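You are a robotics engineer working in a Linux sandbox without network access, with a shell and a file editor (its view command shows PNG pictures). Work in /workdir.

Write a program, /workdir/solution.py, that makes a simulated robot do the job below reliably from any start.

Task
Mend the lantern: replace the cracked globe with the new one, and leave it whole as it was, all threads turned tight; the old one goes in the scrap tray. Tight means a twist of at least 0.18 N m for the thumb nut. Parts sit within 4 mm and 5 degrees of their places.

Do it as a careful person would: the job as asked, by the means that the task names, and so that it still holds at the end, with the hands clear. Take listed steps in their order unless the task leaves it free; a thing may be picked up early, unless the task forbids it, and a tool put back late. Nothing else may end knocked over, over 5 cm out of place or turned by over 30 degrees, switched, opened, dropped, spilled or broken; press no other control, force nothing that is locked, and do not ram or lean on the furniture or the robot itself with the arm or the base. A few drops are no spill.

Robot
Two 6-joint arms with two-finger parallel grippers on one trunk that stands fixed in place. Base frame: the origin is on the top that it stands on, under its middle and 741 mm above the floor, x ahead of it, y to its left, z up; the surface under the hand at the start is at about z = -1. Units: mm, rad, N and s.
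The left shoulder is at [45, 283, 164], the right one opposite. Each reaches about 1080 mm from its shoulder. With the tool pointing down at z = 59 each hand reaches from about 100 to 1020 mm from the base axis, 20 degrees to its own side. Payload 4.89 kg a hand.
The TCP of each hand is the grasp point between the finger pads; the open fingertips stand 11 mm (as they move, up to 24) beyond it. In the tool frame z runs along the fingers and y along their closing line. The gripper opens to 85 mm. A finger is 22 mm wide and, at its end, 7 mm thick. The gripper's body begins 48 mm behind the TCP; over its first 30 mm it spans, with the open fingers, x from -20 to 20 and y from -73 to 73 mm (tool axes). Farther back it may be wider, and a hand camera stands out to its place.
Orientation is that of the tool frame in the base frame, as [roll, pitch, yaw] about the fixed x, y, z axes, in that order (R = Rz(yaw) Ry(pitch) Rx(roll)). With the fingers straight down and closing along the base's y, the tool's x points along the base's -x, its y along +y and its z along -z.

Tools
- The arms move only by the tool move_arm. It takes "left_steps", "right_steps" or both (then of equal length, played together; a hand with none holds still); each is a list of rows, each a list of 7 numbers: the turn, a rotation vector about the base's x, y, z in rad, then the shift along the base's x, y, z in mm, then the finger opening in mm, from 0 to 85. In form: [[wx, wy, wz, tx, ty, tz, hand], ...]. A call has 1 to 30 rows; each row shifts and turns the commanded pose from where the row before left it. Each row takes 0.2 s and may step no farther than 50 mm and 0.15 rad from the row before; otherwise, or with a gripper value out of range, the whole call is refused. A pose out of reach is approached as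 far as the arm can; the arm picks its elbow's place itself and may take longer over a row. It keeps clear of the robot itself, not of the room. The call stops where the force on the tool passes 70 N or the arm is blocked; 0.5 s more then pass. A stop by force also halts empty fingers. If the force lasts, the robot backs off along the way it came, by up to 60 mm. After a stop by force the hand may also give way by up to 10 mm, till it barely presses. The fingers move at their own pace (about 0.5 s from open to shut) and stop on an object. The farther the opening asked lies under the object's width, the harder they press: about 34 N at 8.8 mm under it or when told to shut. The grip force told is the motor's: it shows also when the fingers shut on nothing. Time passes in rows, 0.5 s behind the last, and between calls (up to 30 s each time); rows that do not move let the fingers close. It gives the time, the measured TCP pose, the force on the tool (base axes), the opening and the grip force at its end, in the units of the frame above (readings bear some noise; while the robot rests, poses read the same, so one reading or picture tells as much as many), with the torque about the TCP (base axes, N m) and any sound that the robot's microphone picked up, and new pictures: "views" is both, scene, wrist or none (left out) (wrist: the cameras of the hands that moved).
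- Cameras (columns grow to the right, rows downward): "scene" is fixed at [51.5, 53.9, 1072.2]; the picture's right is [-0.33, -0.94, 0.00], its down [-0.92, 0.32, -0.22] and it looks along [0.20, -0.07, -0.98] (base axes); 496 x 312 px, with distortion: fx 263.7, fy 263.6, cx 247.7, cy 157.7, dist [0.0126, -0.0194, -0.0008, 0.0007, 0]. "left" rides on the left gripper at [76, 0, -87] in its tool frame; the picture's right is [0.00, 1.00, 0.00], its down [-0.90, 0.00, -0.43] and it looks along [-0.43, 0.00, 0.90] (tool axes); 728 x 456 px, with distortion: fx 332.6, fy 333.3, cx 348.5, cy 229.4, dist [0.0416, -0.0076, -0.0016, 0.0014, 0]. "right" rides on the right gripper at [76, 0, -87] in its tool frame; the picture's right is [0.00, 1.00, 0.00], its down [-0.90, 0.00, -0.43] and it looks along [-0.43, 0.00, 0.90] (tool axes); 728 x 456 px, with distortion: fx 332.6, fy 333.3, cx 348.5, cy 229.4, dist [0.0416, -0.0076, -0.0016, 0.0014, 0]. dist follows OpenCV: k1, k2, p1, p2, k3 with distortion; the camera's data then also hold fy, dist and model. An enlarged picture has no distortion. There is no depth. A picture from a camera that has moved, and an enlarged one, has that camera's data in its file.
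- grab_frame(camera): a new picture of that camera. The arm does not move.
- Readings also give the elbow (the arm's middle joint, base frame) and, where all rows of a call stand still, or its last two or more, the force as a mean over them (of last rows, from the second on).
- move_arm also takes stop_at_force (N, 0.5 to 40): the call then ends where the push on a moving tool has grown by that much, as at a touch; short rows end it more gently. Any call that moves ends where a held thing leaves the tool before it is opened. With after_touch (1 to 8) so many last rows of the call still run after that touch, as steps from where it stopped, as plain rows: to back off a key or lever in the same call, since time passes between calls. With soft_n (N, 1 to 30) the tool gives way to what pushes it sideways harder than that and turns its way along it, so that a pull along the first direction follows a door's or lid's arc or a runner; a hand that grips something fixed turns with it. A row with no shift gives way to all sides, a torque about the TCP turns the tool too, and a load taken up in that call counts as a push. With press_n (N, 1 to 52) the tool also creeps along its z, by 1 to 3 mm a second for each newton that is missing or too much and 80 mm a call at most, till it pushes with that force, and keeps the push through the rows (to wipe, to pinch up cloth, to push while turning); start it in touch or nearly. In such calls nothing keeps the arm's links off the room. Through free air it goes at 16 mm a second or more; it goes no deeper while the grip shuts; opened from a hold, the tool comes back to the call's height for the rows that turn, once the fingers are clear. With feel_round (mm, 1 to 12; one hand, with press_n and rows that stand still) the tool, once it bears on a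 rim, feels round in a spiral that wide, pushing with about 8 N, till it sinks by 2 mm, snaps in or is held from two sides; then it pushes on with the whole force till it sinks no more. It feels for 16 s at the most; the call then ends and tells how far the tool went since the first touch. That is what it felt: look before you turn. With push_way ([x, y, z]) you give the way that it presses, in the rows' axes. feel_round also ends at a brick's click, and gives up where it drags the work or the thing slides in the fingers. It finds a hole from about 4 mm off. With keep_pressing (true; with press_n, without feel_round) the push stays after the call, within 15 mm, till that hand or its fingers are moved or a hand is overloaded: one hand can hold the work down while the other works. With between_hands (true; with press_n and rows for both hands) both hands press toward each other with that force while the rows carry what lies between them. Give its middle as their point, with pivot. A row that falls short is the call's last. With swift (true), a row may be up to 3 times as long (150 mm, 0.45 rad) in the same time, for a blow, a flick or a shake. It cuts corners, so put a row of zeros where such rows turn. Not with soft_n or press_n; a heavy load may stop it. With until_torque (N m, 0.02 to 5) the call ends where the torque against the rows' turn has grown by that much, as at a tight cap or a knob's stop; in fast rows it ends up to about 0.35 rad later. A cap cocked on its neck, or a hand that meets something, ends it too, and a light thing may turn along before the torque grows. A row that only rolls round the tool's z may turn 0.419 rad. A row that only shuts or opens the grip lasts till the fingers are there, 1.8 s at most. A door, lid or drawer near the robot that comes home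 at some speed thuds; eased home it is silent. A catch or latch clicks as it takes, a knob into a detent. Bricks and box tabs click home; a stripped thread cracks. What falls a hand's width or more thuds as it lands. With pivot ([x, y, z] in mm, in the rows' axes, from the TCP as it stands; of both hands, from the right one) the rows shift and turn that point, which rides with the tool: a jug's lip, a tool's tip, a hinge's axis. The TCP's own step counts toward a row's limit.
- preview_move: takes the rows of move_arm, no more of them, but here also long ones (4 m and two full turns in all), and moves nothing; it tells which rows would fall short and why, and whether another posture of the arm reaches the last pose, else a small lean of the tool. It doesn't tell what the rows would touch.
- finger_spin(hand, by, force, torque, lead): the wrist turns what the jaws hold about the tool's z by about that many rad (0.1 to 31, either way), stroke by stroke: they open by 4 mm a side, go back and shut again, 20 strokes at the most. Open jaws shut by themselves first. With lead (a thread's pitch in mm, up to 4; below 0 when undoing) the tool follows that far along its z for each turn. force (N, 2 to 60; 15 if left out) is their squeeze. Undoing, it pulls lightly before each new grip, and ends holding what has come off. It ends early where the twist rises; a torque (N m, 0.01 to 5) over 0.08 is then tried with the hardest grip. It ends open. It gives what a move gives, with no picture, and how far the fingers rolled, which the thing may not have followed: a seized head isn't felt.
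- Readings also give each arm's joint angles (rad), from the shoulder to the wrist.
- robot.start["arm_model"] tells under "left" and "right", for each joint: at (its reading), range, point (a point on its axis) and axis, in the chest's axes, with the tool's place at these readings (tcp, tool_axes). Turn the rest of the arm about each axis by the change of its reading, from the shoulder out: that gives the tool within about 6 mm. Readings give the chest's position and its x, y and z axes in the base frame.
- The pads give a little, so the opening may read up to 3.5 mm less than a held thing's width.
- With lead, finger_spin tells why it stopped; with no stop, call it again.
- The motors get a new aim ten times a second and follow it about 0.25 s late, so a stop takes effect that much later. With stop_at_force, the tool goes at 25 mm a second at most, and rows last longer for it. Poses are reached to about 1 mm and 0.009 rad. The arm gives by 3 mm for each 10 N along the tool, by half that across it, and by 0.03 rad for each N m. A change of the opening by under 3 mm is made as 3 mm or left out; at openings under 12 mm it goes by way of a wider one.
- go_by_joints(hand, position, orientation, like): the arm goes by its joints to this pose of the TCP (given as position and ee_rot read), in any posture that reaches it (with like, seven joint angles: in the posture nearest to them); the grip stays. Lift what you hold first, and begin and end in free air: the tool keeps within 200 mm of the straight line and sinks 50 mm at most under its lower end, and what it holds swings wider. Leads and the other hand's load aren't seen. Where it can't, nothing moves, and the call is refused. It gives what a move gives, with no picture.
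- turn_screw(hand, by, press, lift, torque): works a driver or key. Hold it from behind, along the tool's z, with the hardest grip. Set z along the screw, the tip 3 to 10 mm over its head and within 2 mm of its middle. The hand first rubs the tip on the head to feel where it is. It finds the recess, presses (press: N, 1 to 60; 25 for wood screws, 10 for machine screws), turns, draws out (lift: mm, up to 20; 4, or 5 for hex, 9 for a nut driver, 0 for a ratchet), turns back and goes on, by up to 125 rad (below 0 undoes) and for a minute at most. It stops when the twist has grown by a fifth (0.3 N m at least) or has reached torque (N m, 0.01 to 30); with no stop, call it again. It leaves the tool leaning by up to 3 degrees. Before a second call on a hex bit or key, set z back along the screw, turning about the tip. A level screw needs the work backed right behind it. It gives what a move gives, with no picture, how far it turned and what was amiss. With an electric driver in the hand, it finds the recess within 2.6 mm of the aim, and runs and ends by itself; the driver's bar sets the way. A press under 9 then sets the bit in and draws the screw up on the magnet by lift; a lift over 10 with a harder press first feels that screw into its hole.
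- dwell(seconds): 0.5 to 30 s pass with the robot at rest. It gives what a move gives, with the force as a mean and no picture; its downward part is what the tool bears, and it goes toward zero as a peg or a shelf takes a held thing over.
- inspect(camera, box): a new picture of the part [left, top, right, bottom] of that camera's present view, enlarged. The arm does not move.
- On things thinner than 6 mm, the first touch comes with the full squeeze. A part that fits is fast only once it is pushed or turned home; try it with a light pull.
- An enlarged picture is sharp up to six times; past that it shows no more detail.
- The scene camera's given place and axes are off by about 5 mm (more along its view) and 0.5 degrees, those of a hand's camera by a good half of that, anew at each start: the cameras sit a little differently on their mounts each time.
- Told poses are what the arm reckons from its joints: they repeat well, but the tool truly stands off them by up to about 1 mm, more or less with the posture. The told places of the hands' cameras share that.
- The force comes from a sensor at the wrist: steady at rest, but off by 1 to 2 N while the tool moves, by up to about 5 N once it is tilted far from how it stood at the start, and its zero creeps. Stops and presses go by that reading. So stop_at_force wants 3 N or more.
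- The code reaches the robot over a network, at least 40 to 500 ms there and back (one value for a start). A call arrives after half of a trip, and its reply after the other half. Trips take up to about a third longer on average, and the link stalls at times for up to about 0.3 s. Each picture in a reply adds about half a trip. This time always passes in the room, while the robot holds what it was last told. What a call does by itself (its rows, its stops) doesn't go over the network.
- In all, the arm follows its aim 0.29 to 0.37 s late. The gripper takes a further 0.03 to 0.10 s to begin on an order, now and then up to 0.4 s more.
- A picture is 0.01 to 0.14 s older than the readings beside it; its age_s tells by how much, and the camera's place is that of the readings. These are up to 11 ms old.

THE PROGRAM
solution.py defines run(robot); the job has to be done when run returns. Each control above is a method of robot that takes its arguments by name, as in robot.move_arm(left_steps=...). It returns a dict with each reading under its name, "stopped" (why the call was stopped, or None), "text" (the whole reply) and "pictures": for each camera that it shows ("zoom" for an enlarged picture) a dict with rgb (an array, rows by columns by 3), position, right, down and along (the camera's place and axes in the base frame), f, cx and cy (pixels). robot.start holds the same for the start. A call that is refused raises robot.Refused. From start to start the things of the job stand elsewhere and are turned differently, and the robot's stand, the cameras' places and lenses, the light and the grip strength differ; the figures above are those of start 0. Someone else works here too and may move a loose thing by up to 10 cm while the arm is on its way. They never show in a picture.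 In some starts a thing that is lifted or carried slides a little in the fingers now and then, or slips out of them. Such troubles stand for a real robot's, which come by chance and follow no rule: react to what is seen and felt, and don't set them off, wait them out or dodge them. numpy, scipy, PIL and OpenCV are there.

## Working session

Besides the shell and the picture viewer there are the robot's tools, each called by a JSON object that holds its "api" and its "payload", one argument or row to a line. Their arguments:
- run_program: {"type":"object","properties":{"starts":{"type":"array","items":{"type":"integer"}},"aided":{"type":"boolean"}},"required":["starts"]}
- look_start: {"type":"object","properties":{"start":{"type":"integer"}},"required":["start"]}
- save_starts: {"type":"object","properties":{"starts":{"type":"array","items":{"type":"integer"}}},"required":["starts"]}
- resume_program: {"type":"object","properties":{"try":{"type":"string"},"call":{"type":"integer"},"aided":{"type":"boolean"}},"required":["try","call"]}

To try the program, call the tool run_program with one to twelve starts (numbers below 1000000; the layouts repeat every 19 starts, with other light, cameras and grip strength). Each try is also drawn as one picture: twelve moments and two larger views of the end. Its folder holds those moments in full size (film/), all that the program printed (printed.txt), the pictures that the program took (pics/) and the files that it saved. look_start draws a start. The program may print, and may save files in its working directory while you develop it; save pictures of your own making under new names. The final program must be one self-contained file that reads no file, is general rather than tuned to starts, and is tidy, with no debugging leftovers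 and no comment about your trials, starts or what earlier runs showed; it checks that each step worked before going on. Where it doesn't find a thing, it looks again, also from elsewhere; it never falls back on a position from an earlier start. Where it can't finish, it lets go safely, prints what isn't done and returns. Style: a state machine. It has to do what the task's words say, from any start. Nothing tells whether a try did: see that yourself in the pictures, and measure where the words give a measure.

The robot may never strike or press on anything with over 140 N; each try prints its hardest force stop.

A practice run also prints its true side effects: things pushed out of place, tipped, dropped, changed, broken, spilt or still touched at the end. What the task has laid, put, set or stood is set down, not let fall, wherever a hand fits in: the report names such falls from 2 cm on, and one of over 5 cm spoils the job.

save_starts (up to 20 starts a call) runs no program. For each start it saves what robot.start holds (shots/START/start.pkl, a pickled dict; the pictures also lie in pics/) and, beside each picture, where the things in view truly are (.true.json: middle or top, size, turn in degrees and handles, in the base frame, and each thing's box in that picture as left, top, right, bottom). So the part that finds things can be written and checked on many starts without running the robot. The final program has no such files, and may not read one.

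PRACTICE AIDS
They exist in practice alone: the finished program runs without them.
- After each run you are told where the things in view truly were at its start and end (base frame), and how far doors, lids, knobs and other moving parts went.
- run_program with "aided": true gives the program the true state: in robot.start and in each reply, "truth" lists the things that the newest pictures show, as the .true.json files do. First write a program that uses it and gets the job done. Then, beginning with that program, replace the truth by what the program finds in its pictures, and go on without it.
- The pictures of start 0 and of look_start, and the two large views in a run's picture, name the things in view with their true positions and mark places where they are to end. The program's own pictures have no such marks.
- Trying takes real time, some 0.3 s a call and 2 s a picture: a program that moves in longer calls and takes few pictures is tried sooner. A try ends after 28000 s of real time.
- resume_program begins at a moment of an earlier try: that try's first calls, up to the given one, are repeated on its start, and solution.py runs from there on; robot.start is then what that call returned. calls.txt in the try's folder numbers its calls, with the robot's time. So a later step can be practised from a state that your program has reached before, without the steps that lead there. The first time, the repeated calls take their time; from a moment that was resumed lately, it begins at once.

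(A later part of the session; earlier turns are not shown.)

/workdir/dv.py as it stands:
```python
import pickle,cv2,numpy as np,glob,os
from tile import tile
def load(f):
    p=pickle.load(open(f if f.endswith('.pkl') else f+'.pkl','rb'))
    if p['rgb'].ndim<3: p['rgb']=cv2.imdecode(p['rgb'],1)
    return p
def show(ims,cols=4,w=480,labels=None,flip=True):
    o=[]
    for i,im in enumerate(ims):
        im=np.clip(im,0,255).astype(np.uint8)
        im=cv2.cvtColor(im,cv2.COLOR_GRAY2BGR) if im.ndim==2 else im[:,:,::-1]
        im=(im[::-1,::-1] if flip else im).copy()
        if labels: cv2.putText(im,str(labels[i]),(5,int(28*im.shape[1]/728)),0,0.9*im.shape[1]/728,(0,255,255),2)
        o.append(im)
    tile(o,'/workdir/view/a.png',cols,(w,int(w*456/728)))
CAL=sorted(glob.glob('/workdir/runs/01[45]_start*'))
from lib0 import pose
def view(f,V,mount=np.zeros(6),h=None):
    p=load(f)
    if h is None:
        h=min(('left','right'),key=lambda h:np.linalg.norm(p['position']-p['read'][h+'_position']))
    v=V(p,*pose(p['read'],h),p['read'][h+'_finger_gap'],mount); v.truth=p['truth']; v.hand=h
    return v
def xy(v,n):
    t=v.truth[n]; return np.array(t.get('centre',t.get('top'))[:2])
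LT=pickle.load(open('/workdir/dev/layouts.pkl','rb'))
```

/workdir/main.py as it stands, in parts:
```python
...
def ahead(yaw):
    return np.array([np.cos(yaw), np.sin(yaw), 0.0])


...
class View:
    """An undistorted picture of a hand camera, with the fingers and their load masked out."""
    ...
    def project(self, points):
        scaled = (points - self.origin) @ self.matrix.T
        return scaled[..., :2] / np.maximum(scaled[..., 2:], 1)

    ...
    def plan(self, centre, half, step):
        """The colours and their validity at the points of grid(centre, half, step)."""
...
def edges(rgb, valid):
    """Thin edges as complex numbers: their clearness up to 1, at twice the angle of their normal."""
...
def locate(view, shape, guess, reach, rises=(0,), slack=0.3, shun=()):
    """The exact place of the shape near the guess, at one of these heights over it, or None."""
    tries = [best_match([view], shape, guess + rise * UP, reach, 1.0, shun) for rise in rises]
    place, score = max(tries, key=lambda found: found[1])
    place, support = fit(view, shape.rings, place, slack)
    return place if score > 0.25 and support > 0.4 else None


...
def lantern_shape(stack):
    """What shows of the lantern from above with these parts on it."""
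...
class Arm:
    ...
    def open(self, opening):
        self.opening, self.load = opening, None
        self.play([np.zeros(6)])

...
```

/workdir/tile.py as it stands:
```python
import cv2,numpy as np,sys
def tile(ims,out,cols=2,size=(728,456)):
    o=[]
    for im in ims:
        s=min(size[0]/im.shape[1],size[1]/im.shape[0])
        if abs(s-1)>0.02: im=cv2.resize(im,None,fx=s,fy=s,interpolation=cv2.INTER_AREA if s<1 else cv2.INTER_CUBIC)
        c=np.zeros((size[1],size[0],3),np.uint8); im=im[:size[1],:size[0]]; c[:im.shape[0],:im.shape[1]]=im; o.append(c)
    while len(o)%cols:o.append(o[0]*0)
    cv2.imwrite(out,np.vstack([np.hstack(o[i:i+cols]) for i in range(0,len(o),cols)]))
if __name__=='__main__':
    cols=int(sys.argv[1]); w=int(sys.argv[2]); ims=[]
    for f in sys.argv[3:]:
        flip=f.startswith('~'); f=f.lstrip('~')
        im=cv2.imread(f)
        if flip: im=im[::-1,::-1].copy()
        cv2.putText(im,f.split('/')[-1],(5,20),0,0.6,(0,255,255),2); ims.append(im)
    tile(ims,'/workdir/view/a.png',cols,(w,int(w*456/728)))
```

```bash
        lookout = above + STAND_OFF * ahead(self.yaw), self.yaw, self.tilt
        arm.go(*(lookout if arm.reaches(lookout) else (above, self.yaw, self.tilt)))
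        if self.goal is Goal.LANTERN:
            if not self.sight_lantern(arm.look_past_load(expected, 70), 30):
                self.find_lantern()
            self.target = bench.seat(part)
        elif self.goal is Goal.TRAY:
            bench.tray = find_panel([arm.look_past_load(expected, 240)], TRAY, bench.tray[0], 130) or bench.tray
            self.target = bench.over(bench.tray[0], 4)
        if apart(self.target, expected) > 15:
            return State.CARRY
        arm.go(np.r_[self.tcp_for(self.target)[:2], self.carrying_height()], self.yaw, self.tilt)
        return State.FIT if self.goal is Goal.LANTERN else State.SET_DOWN

    def set_down(self):
        """Lower the part until the table or the tray bears it."""
        arm = self.arm
        point = self.tcp_for(self.target)
        arm.go(point + 90 * UP, self.yaw, self.tilt)
        if not arm.feel_down(point[2] - 8):
            raise Setback(f"nothing bears the {self.part.name}")
        if arm.point[2] > point[2] + 3:
            arm.check_hold()
            if arm.load_place[2] > self.target[2] + 7:
                raise Setback(f"something is in the way under the {self.part.name}")
        return State.LET_GO

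    def fit(self):
        """Lower the part over the rod onto its seat, giving way sideways where it catches."""
        arm, part = self.arm, self.part
        arm.check_hold()
        arm.go(self.tcp_for(self.bench.over(self.target, LANTERN_TOP + 14)), self.yaw, exact=True)
        for attempt in range(4):
            touched = arm.feel_down(self.tcp_for(self.target)[2] - 5)
            if arm.load_place[2] > self.target[2] + 2:
                arm.check_hold()
            if touched and abs(arm.load_place[2] - self.target[2]) < 2.5:
                self.bench.stack.append(part)
                del self.bench.loose[part]
                return State.SCREW if part is NUT else State.LET_GO
            if not touched:
                break
            if part is NUT and attempt:
                arm.shift(0, count=5, press_n=8, feel_round=4)
            else:
                arm.shift(0, count=10, press_n=7, soft_n=1)
            arm.shift(3)
        self.goal = Goal.TABLE
        raise Setback(f"the {part.name} does not go onto its seat")

    def let_go(self):
        """Open the fingers, draw back and see that the part stands where it was put."""
        arm, bench, part = self.arm, self.bench, self.part
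        if part is HOOD:
            self.hood_turn += arm.yaw
        arm.open(part.opening)
        if part not in bench.stack:
            bench.loose[part] = self.target
        arm.rise_to(bench.level + TRAVEL)
        view = arm.look(self.target + part.height / 2 * UP, part.radius + 40)
        if locate(view, part.shape, self.target, 10) is None:
            return State.SEARCH
        return State.DECIDE

    def screw(self):
        """Run the nut down, stroke by stroke, until it meets the hood."""
        arm, bench = self.arm, self.bench
        self.nut_threaded = True
        for _ in range(12):
            first = arm.yaw
            stroke = arm.heading(arm.point) - ROLL - first
            arm.shift(-2)
            met = arm.roll(stroke, sweep=0.2, rise=PITCH * stroke / (2 * np.pi), until_torque=0.12)
            bench.nut_rise = max(bench.nut_rise + PITCH * (arm.yaw - first) / (2 * np.pi), 0)
            self.regrip_nut(ROLL)
            if met and arm.load_place[2] < bench.level + NUT.seat + 1.5:
                return State.TIGHTEN
        raise Failure("the thumb nut does not run down its thread")

    def tighten(self):
        """Turn the nut on in small steps until it withstands well over the twist asked for."""
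        arm = self.arm
        zero, twists = arm.read("torque")[2], [0.0]
        arm.shift(-2)
        while len(twists) < 30 and min(twists[-2:]) < 1.55 * TIGHT:
            arm.roll(-0.04)
            twists.append(arm.read("torque")[2] - zero)
        held = np.median(twists[-3:])
        if held < 1.1 * TIGHT:
            self.regrip_nut(ROLL)
            return State.SCREW
        print(f"The thumb nut withstands {held:.2f} N m.")
        arm.open(NUT.opening)
        self.nut_tight, self.bench.nut_rise = True, 0.0
        arm.rise_to(self.bench.level + TRAVEL)
        return State.DECIDE

    def search(self):
        """Look for a part that is not where it was thought to be."""
        raise Failure(f"the {self.part.name} was not found")

    def recover(self):
        """Draw back from a setback and take the job up again."""
        arm = self.arm
        if arm and arm.load and arm.load not in self.bench.stack:
            arm.rise_to(self.carrying_height())
            return State.CARRY
        if arm:
            if arm.load:
                arm.open(arm.load.opening)
            arm.rise_to(self.bench.level + TRAVEL)
            arm.open(85)
        return State.SEARCH if self.part else State.SURVEY

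    def inspect(self):
        """See that the lantern is whole and the old globe in the tray, and take the hands away."""
        self.rest()
        print("Done: the lantern has its new globe and the cracked one is in the scrap tray.")
        return State.DONE

    # ---- planning

    def plan_grasp(self):
        """Choose hand, yaw and tilt. A part that no hand takes straight to its goal goes by way of the table."""
        bench, part = self.bench, self.part
        place = bench.place(part)
        roll = None
        if part is NUT and part in bench.stack:
            roll = ROLL if self.goal is Goal.LANTERN else -ROLL
        for tilt in (0,) if part in bench.stack else (0, -0.3, 0.3, -0.6, 0.6):
            relay = None
            for arm in sorted(self.arms, key=lambda arm: (arm is not self.arm, apart(arm.base, place))):
                self.engage(arm)
                yaw = self.choose_yaw(place, tilt, roll)
                if yaw is None:
                    continue
                if self.goal is Goal.TABLE or (not tilt and self.choose_yaw(self.goal_place(), 0) is not None):
                    self.yaw, self.tilt = yaw, tilt
                    return True
                relay = relay or (arm, yaw)
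            if relay:
                self.engage(relay[0])
                self.yaw, self.tilt, self.goal = relay[1], tilt, Goal.TABLE
                return True
        return False

    def plan_delivery(self):
        """Choose the place and the yaw at which the held part is put down."""
        arm, part = self.arm, self.part
        if self.goal is not Goal.TABLE:
            self.target = self.goal_place()
            rolls = {NUT: ROLL, HOOD: wrap(-self.hood_turn - arm.heading(self.target))}
            self.yaw = self.choose_yaw(self.target, 0, rolls.get(part))
            if self.yaw is not None:
                return
            self.goal = Goal.TABLE
        for self.target in self.bench.free_spots(part, [arm] if OLD_GLOBE in self.bench.stack else self.arms):
            self.yaw = self.choose_yaw(self.target, self.tilt)
            if self.yaw is not None:
                return
        raise Failure(f"there is no room to set the {part.name} down")

    def choose_yaw(self, place, tilt, roll=None):
        """A yaw at which the hand gets at the part in that place with room to spare, near that roll, or None."""
        arm, bench, part = self.arm, self.bench, self.part
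        heading = arm.heading(place)
        wish = np.clip(arm.yaw - heading, -2.4, 2.4) if roll is None else np.clip(roll, -ROLL, ROLL)
        options = []
        for yaw in heading + np.r_[wish, np.linspace(-2.6, 2.6, 21)]:
            balls = arm.balls(grip_point(part, place, yaw, tilt), yaw, tilt, part.opening)
            if apart(place, bench.lantern) < 10:
                balls = balls[apart(balls, place) > 60]
            room = bench.clearance(balls, part)
            if room > 2:
                options.append((3 * abs(yaw - heading - wish) - min(room, 25), yaw))
        for _, yaw in sorted(options):
            point = grip_point(part, place, yaw, tilt)
            if arm.reaches((bench.over(point, TRAVEL), yaw, tilt), (point - 8 * UP, yaw, tilt)):
                return yaw
        return None

    def goal_place(self):
        return self.bench.seat(self.part) if self.goal is Goal.LANTERN else self.bench.over(self.bench.tray[0], 4)

    def tcp_for(self, place):
        """Where the TCP has to be for the held part to stand at that place."""
        return place - pointing(self.yaw, self.tilt).apply(self.arm.hold)

    def carrying_height(self):
        return self.bench.level + LANTERN_TOP + 28 + (self.arm.point - self.arm.load_place)[2]

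    def scrapped(self):
        return OLD_GLOBE in self.bench.loose and self.bench.in_tray(self.bench.loose[OLD_GLOBE], 20)

    # ---- shared steps

    def rest(self):
        """Send the working arm to its place aloft."""
        if self.arm and np.linalg.norm(self.arm.point - self.arm.rest_point) > 10:
            self.arm.rise_to(self.bench.level + TRAVEL)
            self.arm.opening = 85
            self.arm.go(self.arm.rest_point, 0, -0.1)
        self.arm = None

    def engage(self, arm):
        if arm is not self.arm:
            self.rest()
            self.arm = arm

    def feel_level(self):
        """Touch the top of the nut with shut fingers to learn the table's height."""
        arm, bench = self.arm, self.bench
        arm.opening = 0
        arm.go(bench.over(bench.lantern, LANTERN_TOP + 55), exact=True)
        if not arm.feel_down(bench.level + LANTERN_TOP + tip_reach(0) - 15):
            raise Setback("the fingers did not meet the top of the lantern")
        level = arm.point[2] - tip_reach(0) - LANTERN_TOP + 0.3
        if abs(level - bench.level) > 14:
            raise Setback("the fingers met something over the lantern")
        bench.level = level
        bench.loose[NEW_GLOBE] = bench.over(bench.loose[NEW_GLOBE])
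        arm.shift(16)
        arm.open(85)

    def sight_lantern(self, view, reach):
        bench = self.bench
        stack = [part for part in bench.stack if part is not NUT]
        place = locate(view, lantern_shape(stack), bench.over(bench.lantern), reach)
        if place is not None:
            bench.lantern = place
        return place is not None

    def find_lantern(self):
        raise Failure("the lantern was not found")

    def grip(self, guess):
        """Centre the lowered fingers on the part as the camera sees it, and shut them."""
        arm, part = self.arm, self.part
        on_thread = part is NUT and part in self.bench.stack
        place = arm.look_between_fingers(part, guess, *((range(-6, 7, 2), 5) if on_thread else ()))
        if place is None:
            raise Setback(f"the {part.name} is not between the fingers")
        point = grip_point(part, place, arm.yaw, self.tilt) + on_thread * UP
        if np.linalg.norm(point - arm.point) > 0.5:
            arm.go(point, arm.yaw, self.tilt, exact=True)
        if not arm.take(part, place):
            raise Setback(f"the fingers did not get hold of the {part.name}")

    def regrip_nut(self, roll):
        """Let go of the nut, roll the wrist back and grip it anew."""
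        arm = self.arm
        place = arm.load_place
        arm.open(NUT.opening)
        yaw = arm.heading(place) + roll
        arm.roll(yaw - arm.yaw)
        arm.go(grip_point(NUT, place, yaw, 0) + UP, yaw, exact=True)
        self.grip(place)

    def give_up(self, failure):
        """Set down what is held, take the hands away and tell what is left to do."""
        arm, stack = self.arm, self.bench.stack
        try:
            if arm and arm.load:
                if arm.load not in stack:
                    arm.feel_down(arm.point[2] - arm.load_place[2] + self.bench.level - 5)
                arm.open(arm.load.opening)
            self.rest()
        except (Setback, self.robot.Refused) as setback:
            print(f"The hand could not be taken away: {setback}.")
        left = [f"the {part.name} is not on the lantern" for part in (NEW_GLOBE, HOOD, NUT) if part not in stack]
        left += [] if self.scrapped() else ["the cracked globe is not in the scrap tray"]
        left += [] if self.nut_tight else ["the thumb nut has not been tightened"]
        print(f"Not finished, as {failure}: {'; '.join(left) or 'the result is unchecked'}.")


def run(robot):
    Job(robot).run()
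E
cat > dev/harness.py <<'E'


# ======================= DEV HARNESS (not part of the final program)
import pickle as _pk, sys as _sys, time as _time
_T = {}; _LOG = []; _N = [0]; _JOB = [None]; _LAST = {}
_NAME = {"thumb nut": "thumb nut", "hood": "lantern hood", "cracked globe": "cracked globe", "new globe": "new globe"}
def _log(*a):
    with open("log.txt", "a") as f: print(*a, file=f)
np.set_printoptions(precision=1, suppress=True, linewidth=200)
class _Spy:
    def __init__(s, robot):
        s._r = robot; s.start = robot.start; s.Refused = robot.Refused; s.n = 0; s.clock = 0; s._note(robot.start)
    def _note(s, r):
        t = r.get("truth")
        if t:
            if isinstance(t, dict): t = t.get("things", t)
            for x in t: _T[x["name"]] = x
            j = _JOB[0]; held = j and j.arm and j.arm.load and _NAME[j.arm.load.name]
            for n, x in _T.items():
                c = np.array(x.get("centre", x.get("top")))
                if n != held and n in _LAST and np.abs(c - _LAST[n]).max() > 2.5: _log("   MOVED", n, _LAST[n], c, x.get("tilt"))
                _LAST[n] = c
    def __getattr__(s, name):
        def call(**k):
            _hook(s, name, k)
            r = getattr(s._r, name)(**k); s.n += 1; s._note(r); s.clock = r.get("clock", s.clock)
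            if name == "move_arm":
                h = "left" if "left_steps" in k else "right"
                _log("    #%d %.0fs" % (s.n, s.clock), h[0], len(k[h + "_steps"]), {a: b for a, b in k.items() if "steps" not in a} or "", r[h + "_position"], "j%.2f" % r[h + "_joint angles"][-1],
                     "F", r[h + "_ft_force"], "T", r[h + "_torque"][2], "g", r[h + "_finger_gap"], r[h + "_grip_force"], (r["stopped"] or "")[28:70], r.get("heard", ""))
            elif name == "preview_move" and "short" in r["text"]: _log("    preview:", r["text"][:130])
            return r
        return call
def _hook(spy, name, k): pass
_vinit = View.__init__
def _vi(self, picture, tcp, tool, gap, mount):
    _vinit(self, picture, tcp, tool, gap, mount); _N[0] += 1; self.id = _N[0]
    p = dict(picture); p["rgb"] = cv2.imencode(".jpg", p["rgb"], [cv2.IMWRITE_JPEG_QUALITY, 98, cv2.IMWRITE_JPEG_SAMPLING_FACTOR, cv2.IMWRITE_JPEG_SAMPLING_FACTOR_444])[1]
    j = _JOB[0]
    self.rec = dict(args=(p, tcp, tool, gap, mount), truth=dict(_T), state=j.now, part=j.part and j.part.name, level=j.bench.level, stack=[q.name for q in j.bench.stack], calls=[],
                    load=j.arm and j.arm.load and (j.arm.load.name, j.arm.load_place))
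    _pk.dump(self.rec, open("v%03d.pkl" % self.id, "wb"))
View.__init__ = _vi
def _true(shape, guess):
    j = _JOB[0]
    p = j.part if j.part and shape == j.part.shape else None
    x = _T.get(_NAME[p.name] if p else "hire lantern")
    if not x: return None, "?"
    return np.array(x["centre"]) - (p.height if p else 203) / 2 * UP, (p.name if p else "lantern")
_locate, _bm, _fit = locate, best_match, fit
_S = {}
def best_match(*a, **k):
    r = _bm(*a, **k); _S["score"] = max(_S.get("score", 0), r[1]); return r
def fit(*a, **k):
    r = _fit(*a, **k); _S["fit"] = r; return r
def locate(view, shape, guess, reach, *a, **k):
    _S.clear(); r = _locate(view, shape, guess, reach, *a, **k); t, name = _true(shape, guess)
    view.rec["calls"].append((name, guess, reach, a, k, t)); _pk.dump(view.rec, open("v%03d.pkl" % view.id, "wb"))
    _log("  LOC v%03d %s %s score %.2f support %.2f" % (view.id, _JOB[0].now, name, _S["score"], _S["fit"][1]), "NONE" if r is None else "", _S["fit"][0], "err", None if t is None else _S["fit"][0] - t)
    if CHEAT and t is not None and apart(t, guess) < reach and abs(t[2] - guess[2]) < 15 and (r is None or np.abs(r - t).max() > 2.5):
        print("CHEAT v%03d" % view.id, _JOB[0].now, name, "none" if r is None else r - t); return t
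    return r
_sm = solve_mount
def solve_mount(*a):
    r = _sm(*a); _log("  MOUNT", r[0] * [1, 1, 1, 1e3, 1e3, 1e3], r[1], "misfit %.2f" % r[2]); return r
def _wrap_state(name):
    f = getattr(Job, name)
    def g(self):
        self.now = name; _log("STATE", name, self.part and self.part.name, self.goal and self.goal.name, self.arm and self.arm.side, "#%d %.0fs" % (self.robot.n, self.robot.clock))
        try: return f(self)
        except Exception as e: _log("  EXC", repr(e)); raise
    setattr(Job, name, g)
for _s in State:
    if hasattr(Job, _s.name.lower()): _wrap_state(_s.name.lower())
def _after(job): pass
def run(robot):
    spy = _Spy(robot); job = _JOB[0] = Job(spy); job.now = "init"; job.run(); _after(job)
    if _T: _log("END", [(n, x.get("centre"), x.get("tilt"), x["yaw"]) for n, x in _T.items()])
E
cat > build.sh <<'E'
#!/bin/bash
# build.sh [cheat 0/1] [extra file]
cd /workdir; { cat main.py; echo "CHEAT = ${1:-0}"; cat dev/harness.py; [ -n "$2" ] && cat "$2"; } > solution.py; python3 -c "import solution"
E
chmod +x build.sh; ./build.sh 1
```

```text
(no output)
```

{"api": "run_program", "payload": {
  "starts": [49,46],
  "aided": true
}}

```text
start 49: the program ran to its end; ended at 615 s after 392 calls; force stops 0; side effects: none; picture: runs/016_start49/film.png
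truly, at the start (base frame, mm): hire lantern middle [269.0, 121.0, 99.0], turned -101.0 degrees; new globe middle [333.0, -30.0, 35.0], turned -52.0 degrees; lantern hood middle [269.0, 121.0, 169.0], turned -101.0 degrees; thumb nut middle [269.0, 121.0, 194.0], turned -101.0 degrees; cracked globe middle [269.0, 121.0, 115.0], turned -101.0 degrees; scrap tray inside top [293.0, 292.0, 1.0], turned -89.0 degrees; lantern leaflet middle [598.0, 89.0, 130.0], turned -68.0 degrees
truly, at the end (base frame, mm): hire lantern middle [267.0, 121.0, 99.0], turned -98.0 degrees; new globe middle [268.0, 121.0, 115.0], turned -53.0 degrees; lantern hood middle [266.0, 121.0, 169.0], turned -98.0 degrees; thumb nut middle [267.0, 121.0, 194.0], turned -60.0 degrees; cracked globe middle [292.0, 292.0, 39.0], turned -98.0 degrees; scrap tray inside top [293.0, 292.0, 1.0], turned -89.0 degrees
The thumb nut withstands 0.29 N m.
Done: the lantern has its new globe and the cracked one is in the scrap tray.

start 46: the program ran to its end; ended at 694 s after 409 calls; force stops 0; side effects: none; picture: runs/016_start46/film.png
truly, at the start (base frame, mm): hire lantern middle [287.0, -173.0, 94.0], turned 176.0 degrees; new globe middle [55.0, -138.0, 30.0], turned -141.0 degrees; lantern hood middle [287.0, -173.0, 165.0], turned 176.0 degrees; thumb nut middle [287.0, -173.0, 190.0], turned 176.0 degrees; scrap tray inside top [300.0, 131.0, -3.0], turned -104.0 degrees; enamel mug middle [537.0, -668.0, 33.0], turned -98.0 degrees; lantern leaflet middle [469.0, -204.0, 125.0], turned -102.0 degrees
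truly, at the end (base frame, mm): hire lantern middle [285.0, -173.0, 94.0], turned 178.0 degrees; lantern hood middle [284.0, -172.0, 164.0], turned 177.0 degrees; thumb nut middle [285.0, -173.0, 189.0], turned -121.0 degrees; cracked globe middle [299.0, 134.0, 34.0], turned 179.0 degrees; scrap tray inside top [300.0, 131.0, -3.0], turned -104.0 degrees
The thumb nut withstands 0.28 N m.
Done: the lantern has its new globe and the cracked one is in the scrap tray.
```

```bash
cd /workdir && grep -vE "^    #" runs/016_start49/log.txt | grep -E "LOC|MOUNT|EXC|preview" | cut -c1-130 | awk '{$1=$1};1' | awk '!/unscrew|screw/ || NR%3==0'; grep -A22 "STATE tighten" runs/016_start49/log.txt | cut -c1-120 | head -16; grep -A9 "STATE fit" runs/016_start49/log.txt | grep -v LOC | cut -c1-170
```

```text
MOUNT [-1.8 1.8 2.8 7.8 -2.7 5.3] [269.4 121.8 -2. ] misfit 0.27
MOUNT [0.6 0.8 0.6 2.7 4.2 2.7] [268.9 121.5 -2. ] misfit 0.14
LOC v020 approach lantern score 0.64 support 0.94 [268.8 121.9 -2. ] err [-0.2 0.9 0.5]
LOC v021 grasp thumb nut score 0.73 support 1.00 [268.8 120.8 186.2] err [-0.2 -0.2 0.2]
LOC v023 unscrew thumb nut score 0.86 support 1.00 [267.7 120.2 188.1] err [-0.3 0.2 0.1]
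LOC v026 unscrew thumb nut score 0.83 support 1.00 [267.5 120.3 190.5] err [-0.5 -0.7 -0.5]
LOC v028 let_go thumb nut score 0.86 support 1.00 [200.6 -39.2 -2. ] err [-0.4 0.8 1. ]
LOC v029 approach lantern score 0.95 support 1.00 [266.8 121.2 -1.9] err [-0.2 0.2 0.6]
LOC v030 grasp hood score 0.72 support 0.93 [266.7 121. 153.1] err [-0.3 -0. 1.1]
LOC v031 let_go hood score 0.96 support 1.00 [ 260.4 -174.3 -2. ] err [0.4 0.7 1. ]
LOC v032 approach lantern score 0.38 support 0.80 [267.1 121.4 -2.3] err [0.1 0.4 0.2]
LOC v033 grasp cracked globe score 0.59 support 0.91 [266.9 121.1 77.8] err [-0.1 0.1 0.3]
LOC v035 let_go cracked globe score 0.69 support 1.00 [292.6 292.7 2. ] err [0.6 0.7 0.5]
LOC v036 approach new globe score 0.75 support 0.95 [333.3 -29.6 -2.3] err [0.3 0.4 0.2]
LOC v037 grasp new globe score 0.71 support 0.97 [332.5 -29.9 -2.7] err [-0.5 0.1 -0.2]
LOC v038 carry lantern score 0.87 support 1.00 [267. 121.2 -2.3] err [0. 0.2 0.2]
LOC v039 fit new globe score 0.52 support 0.84 [266.9 120.3 230.5] err [-1.1 0.3 -0. ]
LOC v040 let_go new globe score 0.43 support 0.79 [268.1 121.4 77.8] err [0.1 0.4 0.3]
LOC v041 approach hood score 0.98 support 1.00 [ 260.6 -174.2 -2. ] err [0.6 0.8 1. ]
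LOC v042 grasp hood score 0.73 support 0.92 [ 260.2 -174.4 -1.9] err [0.2 0.6 1.1]
LOC v043 carry lantern score 0.41 support 0.78 [264.7 120.9 -1.9] err [-2.3 -0.1 0.6]
LOC v044 fit hood score 0.54 support 0.82 [264.6 121. 231.2] err [-0.4 0. 1.2]
LOC v045 fit hood score 0.59 support 0.85 [265.4 121. 197.3] err [-0.6 -0. 0.3]
LOC v046 let_go hood score 0.95 support 1.00 [265.7 121.2 153.1] err [-0.3 0.2 1.1]
LOC v047 approach thumb nut score 0.87 support 1.00 [200.7 -39.1 -2. ] err [-0.3 0.9 1. ]
LOC v048 grasp thumb nut score 0.83 support 1.00 [200.2 -39.9 -2. ] err [-0.8 0.1 1. ]
LOC v049 carry lantern score 0.86 support 0.93 [266. 121. -1.9] err [-1. -0. 0.6]
LOC v050 fit thumb nut score 0.68 support 0.83 [265.7 120.4 230.5] err [-0.3 0.4 0.5]
LOC v051 screw thumb nut score 0.90 support 1.00 [266.7 121. 191.8] err [-0.3 0. 0.8]
LOC v054 screw thumb nut score 0.87 support 1.00 [266.9 121. 189.2] err [-0.1 0. 0.2]
LOC v057 screw thumb nut score 0.78 support 0.94 [266.9 121.4 187. ] err [-0.1 0.4 1. ]
STATE tighten thumb nut LANTERN right #379 594s
    #380 595s r 1  [267.4, 121.3, 214.3] j-2.80 F [-0.4, -0.5, 1.9] T 0.0 g 27.5 38.5  
    #381 596s r 1  [267.5, 121.4, 214.3] j-2.77 F [0.1, -0.2, 2.1] T 0.13 g 27.5 37.2  
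    #382 597s r 1  [267.6, 121.5, 214.2] j-2.72 F [0.1, 0.0, 2.4] T 0.17 g 27.5 37.6  
    #383 598s r 1  [267.5, 121.4, 214.2] j-2.69 F [2.2, -1.1, 2.4] T 0.17 g 27.5 37.6  
    #384 599s r 1  [267.5, 121.4, 214.2] j-2.65 F [0.9, -1.0, 3.2] T 0.2 g 27.3 37.9  
    #385 600s r 1  [267.6, 121.4, 214.1] j-2.61 F [3.0, -0.8, 2.5] T 0.21 g 27.5 37.8  
    #386 601s r 1  [267.6, 121.4, 214.1] j-2.57 F [0.0, -0.2, 3.2] T 0.24 g 27.5 38.3  
    #387 602s r 1  [267.4, 121.4, 214.1] j-2.53 F [2.8, -1.2, 2.3] T 0.26 g 27.5 37.7  
    #388 603s r 1  [267.5, 121.3, 214.1] j-2.49 F [0.4, -0.6, 3.2] T 0.28 g 27.5 37.2  
    #389 604s r 1  [267.5, 121.3, 214.1] j-2.45 F [0.7, -0.4, 2.7] T 0.3 g 27.5 38.2  
    #390 606s r 1  [267.1, 121.2, 213.4] j-2.44 F [-0.1, -0.3, 0.6] T 0.01 g 44.3 0.1  
    #391 608s r 4  [267.1, 121.1, 297.5] j-2.44 F [0.4, 0.1, -0.2] T 0.01 g 44.3 0.2  
STATE decide thumb nut LANTERN right #391 608s
STATE inspect thumb nut LANTERN right #391 608s
    #392 614s r 28  [215.1, -310.3, 658.7] j-0.14 F [0.5, -0.2, -0.2] T 0.0 g 85.3 0.1  
STATE fit new globe LANTERN right #231 349s
    #233 351s r 2  [267.4, 121.4, 296.6] j-1.88 F [0.3, 0.0, -0.8] T 0.01 g 56.7 37.7  
    #234 352s r 2  [267.4, 120.6, 296.3] j-1.88 F [0.4, 0.0, -1.0] T 0.01 g 56.7 37.9  
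    #235 360s r 20 {'stop_at_force': 4} [267.3, 121.4, 156.3] j-1.88 F [-0.1, -0.3, -0.1] T 0.01 g 56.7 37.6 d): the force on the tool changed by as mu 
STATE let_go new globe LANTERN right #235 360s
    #236 362s r 1  [267.3, 121.4, 156.3] j-1.88 F [0.3, -0.4, -0.1] T 0.02 g 84.8 0.1  
    #237 364s r 5  [267.0, 120.9, 298.2] j-1.88 F [0.5, -0.1, -0.5] T 0.02 g 84.8 0.0  
STATE decide new globe LANTERN right #238 364s
--
STATE fit hood LANTERN right #259 392s
    #261 394s r 2  [263.8, 120.7, 257.3] j-2.39 F [0.2, -0.1, -0.4] T 0.02 g 42.1 37.9  
    #262 396s r 17 {'stop_at_force': 4} [264.6, 120.7, 237.7] j-2.39 F [2.9, -0.7, -1.3] T -0.01 g 42.1 37.5 ): the force on the tool changed by as muc 
    #264 399s r 10 {'press_n': 7, 'soft_n': 1} [265.0, 121.0, 214.2] j-2.39 F [1.5, 0.2, -0.3] T 0.02 g 42.1 37.5  
    #265 400s r 1  [265.0, 120.9, 217.3] j-2.39 F [0.4, 0.3, -0.7] T -0.01 g 42.1 37.5  
    #266 404s r 15 {'stop_at_force': 4} [265.3, 120.8, 193.6] j-2.39 F [0.6, 0.5, 0.8] T 0.01 g 42.1 37.7 d): the force on the tool changed by as mu 
STATE let_go hood LANTERN right #266 404s
    #267 405s r 1  [265.3, 120.8, 193.6] j-2.39 F [0.2, -0.2, 0.3] T 0.01 g 62.9 0.0  
--
STATE fit thumb nut LANTERN right #290 434s
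    #292 436s r 2  [266.2, 121.5, 244.4] j-2.80 F [0.3, 0.1, -0.8] T -0.01 g 27.5 37.4  
    #293 437s r 2  [267.5, 121.4, 244.2] j-2.81 F [0.3, -0.2, -0.3] T 0.0 g 27.5 37.6  
    #294 438s r 2  [266.1, 120.5, 243.9] j-2.80 F [0.7, -0.9, -0.5] T 0.01 g 27.5 38.4  
    #295 439s r 2  [266.5, 121.6, 243.9] j-2.80 F [0.6, -0.4, -0.5] T 0.0 g 27.5 37.8  
    #296 443s r 15 {'stop_at_force': 4} [267.3, 121.2, 219.7] j-2.80 F [0.6, -0.7, 0.3] T 0.0 g 27.5 38.3 d): the force on the tool changed by as mu 
STATE screw thumb nut LANTERN right #296 443s
    #297 444s r 1  [267.2, 121.2, 219.7] j-2.80 F [0.8, -2.1, 4.3] T 0.0 g 27.5 37.5  
    #298 450s r 29 {'until_torque': 0.12} [266.8, 121.8, 218.8] j2.81 F [2.1, -4.0, 3.5] T 0.03 g 27.5 38.1  
```

```bash
cd /workdir && cat > ovl.py <<'E'
import sys,pickle,cv2,numpy as np,glob
import main as M
from dv import show
PARTS={p.name:p for p in(M.NUT,M.HOOD,M.OLD_GLOBE,M.NEW_GLOBE)}
def getv(f):
    r=pickle.load(open(f,'rb')); p=dict(r['args'][0]); p['rgb']=cv2.imdecode(p['rgb'],1)
    v=M.View(p,*r['args'][1:]); v.rec=r; v.tcp=r['args'][1]; return v
def path(a):
    run,n=a.split(':'); return glob.glob('/workdir/runs/*%s'%run)[-1]+'/v%03d.pkl'%int(n)
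def draw(v,rings,place,col=(255,0,255),im=None):
    im=v.rgb.copy() if im is None else im
    for radii,h in rings:
        for r in radii:
            for a in np.arange(0,6.28,0.13 if r>5 else 0.5):
                u=v.project(place+r*M.ahead(a)+h*M.UP); cv2.circle(im,tuple(np.round(u).astype(int)),1,col,-1)
    return im
def shape_of(v,name):
    return PARTS[name].shape if name in PARTS else M.lantern_shape([PARTS[n] for n in v.rec['stack'] if n!='thumb nut'])
if __name__=='__main__':
    ims=[]
    for a in sys.argv[3:]:
        v=getv(path(a)); im=v.rgb.copy()
        for name,guess,reach,ar,k,t in v.rec['calls']:
            sh=shape_of(v,name); p=M.locate(v,sh,guess,reach,*ar,**k); print(a,name,p,t)
            if p is not None: draw(v,sh.rings,p,im=im)
        ims.append(im)
    show(ims,int(sys.argv[1]),int(sys.argv[2]),sys.argv[3:])
E
python3 ovl.py 3 660 start49:32 start49:38 start49:43 start49:34 start49:44 start49:49; grep "LOC.*lantern" runs/016_start46/log.txt
```

```text
start49:32 lantern [267.12514134 121.3857219   -2.27445933] [267.  121.   -2.5]
start49:38 lantern [267.0563246  121.16900966  -2.32809576] [267.  121.   -2.5]
start49:43 lantern [264.53149054 120.88522296  -1.8702396 ] [267.  121.   -2.5]
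start49:44 hood [264.54819491 121.02806572 231.15587762] [265. 121. 230.]
start49:49 lantern [265.97632235 120.97530349  -1.93572517] [267.  121.   -2.5]
  LOC v020 approach lantern score 0.66 support 0.89  [ 286.6 -172.8   -7.8] err [-0.4  0.2 -0.3]
  LOC v029 approach lantern score 0.90 support 1.00  [ 285.  -172.6   -7.7] err [-0.   0.4 -0.2]
  LOC v032 approach lantern score 0.47 support 0.81  [ 285.2 -172.6   -7.8] err [ 0.2  0.4 -0.3]
  LOC v038 carry lantern score 0.83 support 0.94  [ 285.4 -172.5   -7.9] err [ 0.4  0.5 -0.4]
  LOC v043 carry lantern score 0.41 support 0.78  [ 283.8 -171.8   -7.4] err [-1.2  1.2  0.1]
  LOC v048 carry lantern score 0.77 support 0.93  [ 285.1 -171.6   -7.7] err [ 0.1  1.4 -0.2]
```

View /workdir/view/a.png

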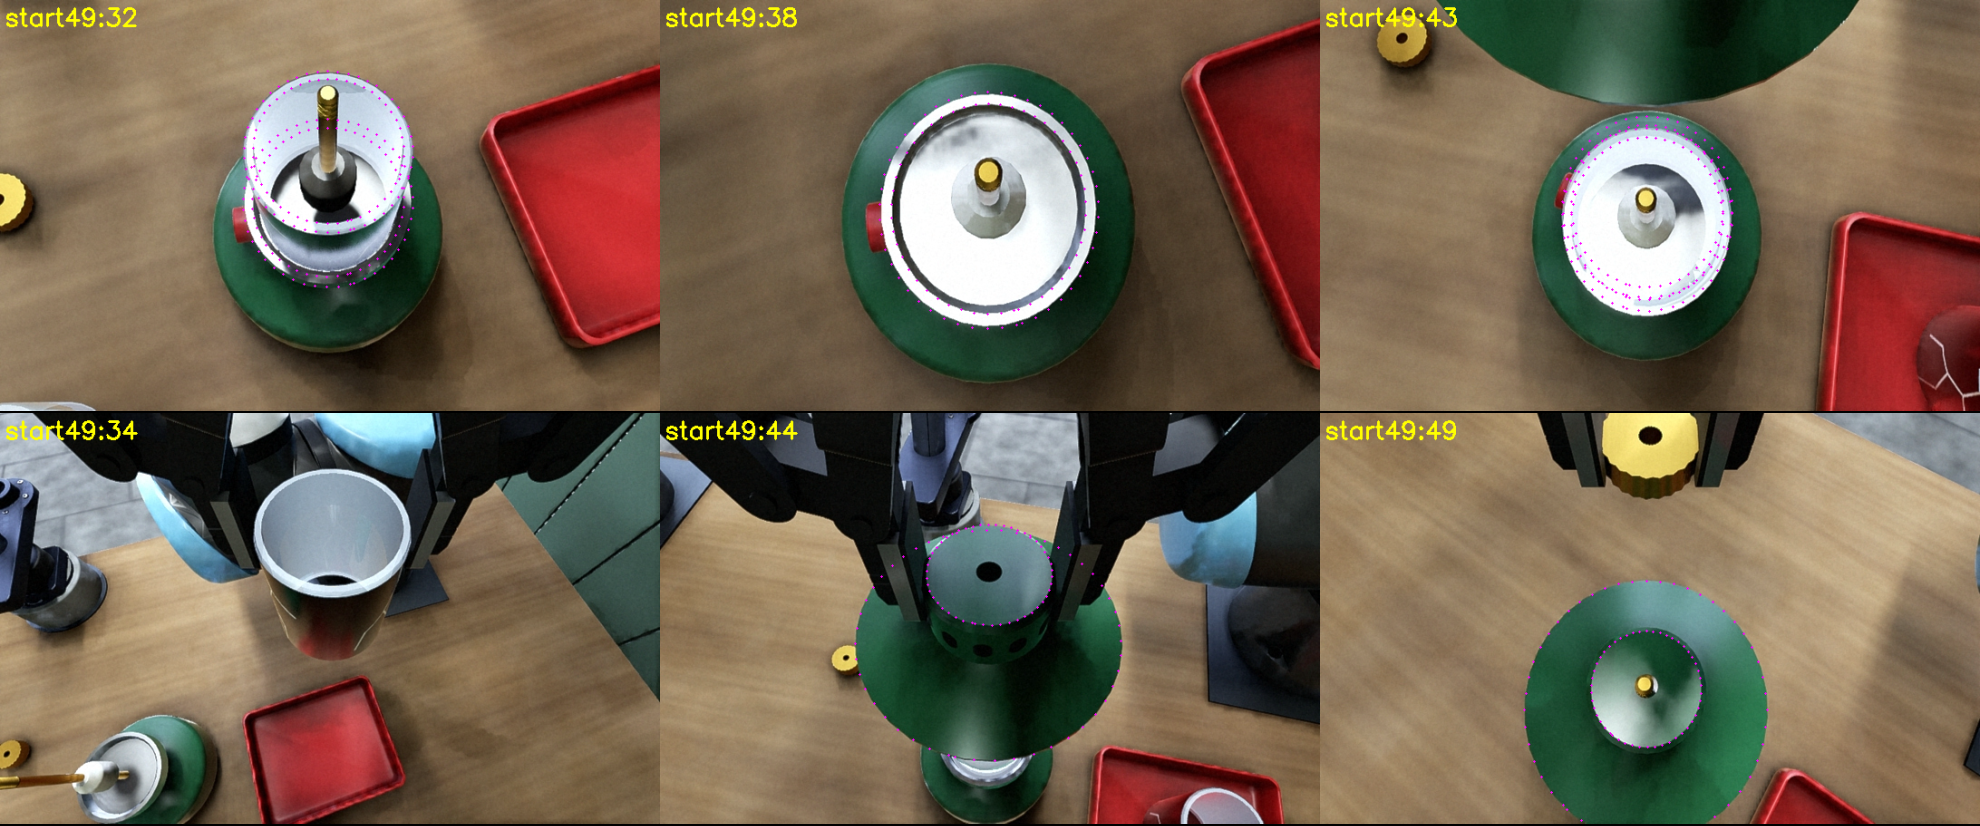

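```bash
cd /workdir && cat > dev/t5.py <<'E'
import sys; sys.path.insert(0,'/workdir')
from ovl import *
from scipy.ndimage import maximum_filter
np.set_printoptions(precision=2,suppress=True,linewidth=200)
def scan(items,zs,rmin,rmax,step=0.25,top=6):
    rs=np.arange(rmin,rmax,step); S=np.zeros((len(zs),len(rs)))
    for v,c in items:
        for k,z in enumerate(zs):
            half=int(rmax/step)+3; f=M.edges(*v.plan(c+z*M.UP,half,step)); i,j=np.nonzero(f); sp=(i-half+1j*(j-half))*step
            w=(f[i,j]*np.exp(-2j*np.angle(sp))).real
            S[k]+=np.exp(-0.5*((np.abs(sp)[None]-rs[:,None])/step)**2)@w*step/(2*np.pi*rs)/len(items)
    pk=np.argwhere((S==maximum_filter(S,5))); pk=sorted(pk,key=lambda p:-S[tuple(p)])[:top]
    print([(round(float(rs[b]),2),float(zs[a]),round(float(S[a,b]),2)) for a,b in pk])
L={'start49':np.array([267.0,121.1,-2.0]),'start46':np.array([285.2,-172.6,-7.7])}
it=lambda ns:[(getv(path('%s:%d'%(s,n))),c) for s,c in L.items() for n in ns]
scan(it([38]),np.arange(70,96,1.),22,40)
scan(it([32,40]),np.arange(70,96,1.),22,40)
scan(it([38,43]),np.arange(0,56,1.),48,60,top=3)
scan(it([32,40]),np.arange(0,56,1.),48,60,top=4)
scan(it([38,43,32,40,29]),np.arange(198,206,0.5),1.5,4,0.1,top=3)
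def own(names):
    o=[]
    for f in sorted(glob.glob('runs/016*/v*.pkl')):
        r=pickle.load(open(f,'rb'))
        for name,guess,reach,ar,k,t in r['calls']:
            if name in names and r['state'] in('grasp','approach','let_go') and t[2]<20:
                v=getv(f); c=M.locate(v,PARTS[name].shape,guess,reach); c[2]=guess[2]; o.append((v,c))
    return o
scan(own(['hood']),np.arange(8,38,0.5),3,24)
scan(own(['thumb nut']),np.arange(0,19,0.5),2.5,16,top=4)
scan(own(['new globe','cracked globe']),np.r_[-3:4,72:79],22,31)
E
python3 dev/t5.py
```

```text
[(35.5, 85.0, 0.77), (31.75, 87.0, 0.76), (30.0, 78.0, 0.76), (32.0, 84.0, 0.75), (29.25, 93.0, 0.43), (28.25, 81.0, 0.15)]
[(35.0, 88.0, 0.46), (29.25, 81.0, 0.38), (31.75, 89.0, 0.38), (30.75, 92.0, 0.34), (30.25, 78.0, 0.33), (35.25, 77.0, 0.32)]
[(56.0, 34.0, 0.67), (56.5, 31.0, 0.66), (57.25, 27.0, 0.65)]
[(55.75, 38.0, 0.47), (55.75, 34.0, 0.42), (57.25, 28.0, 0.33), (57.0, 22.0, 0.29)]
[(2.1, 203.0, 0.53), (3.0, 200.5, 0.43), (2.1, 198.0, 0.22)]
[(3.75, 34.0, 0.93), (19.0, 34.0, 0.89), (21.0, 32.0, 0.68), (19.5, 37.0, 0.46), (21.25, 25.5, 0.43), (20.5, 28.0, 0.41)]
[(3.25, 16.0, 0.92), (14.0, 16.0, 0.74), (15.0, 11.5, 0.37), (14.25, 5.5, 0.35)]
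[(25.25, 75.0, 0.74), (28.25, -2.0, 0.62), (25.5, -1.0, 0.59), (27.75, 75.0, 0.59), (22.0, 78.0, 0.1), (23.0, 77.0, 0.1)]
```

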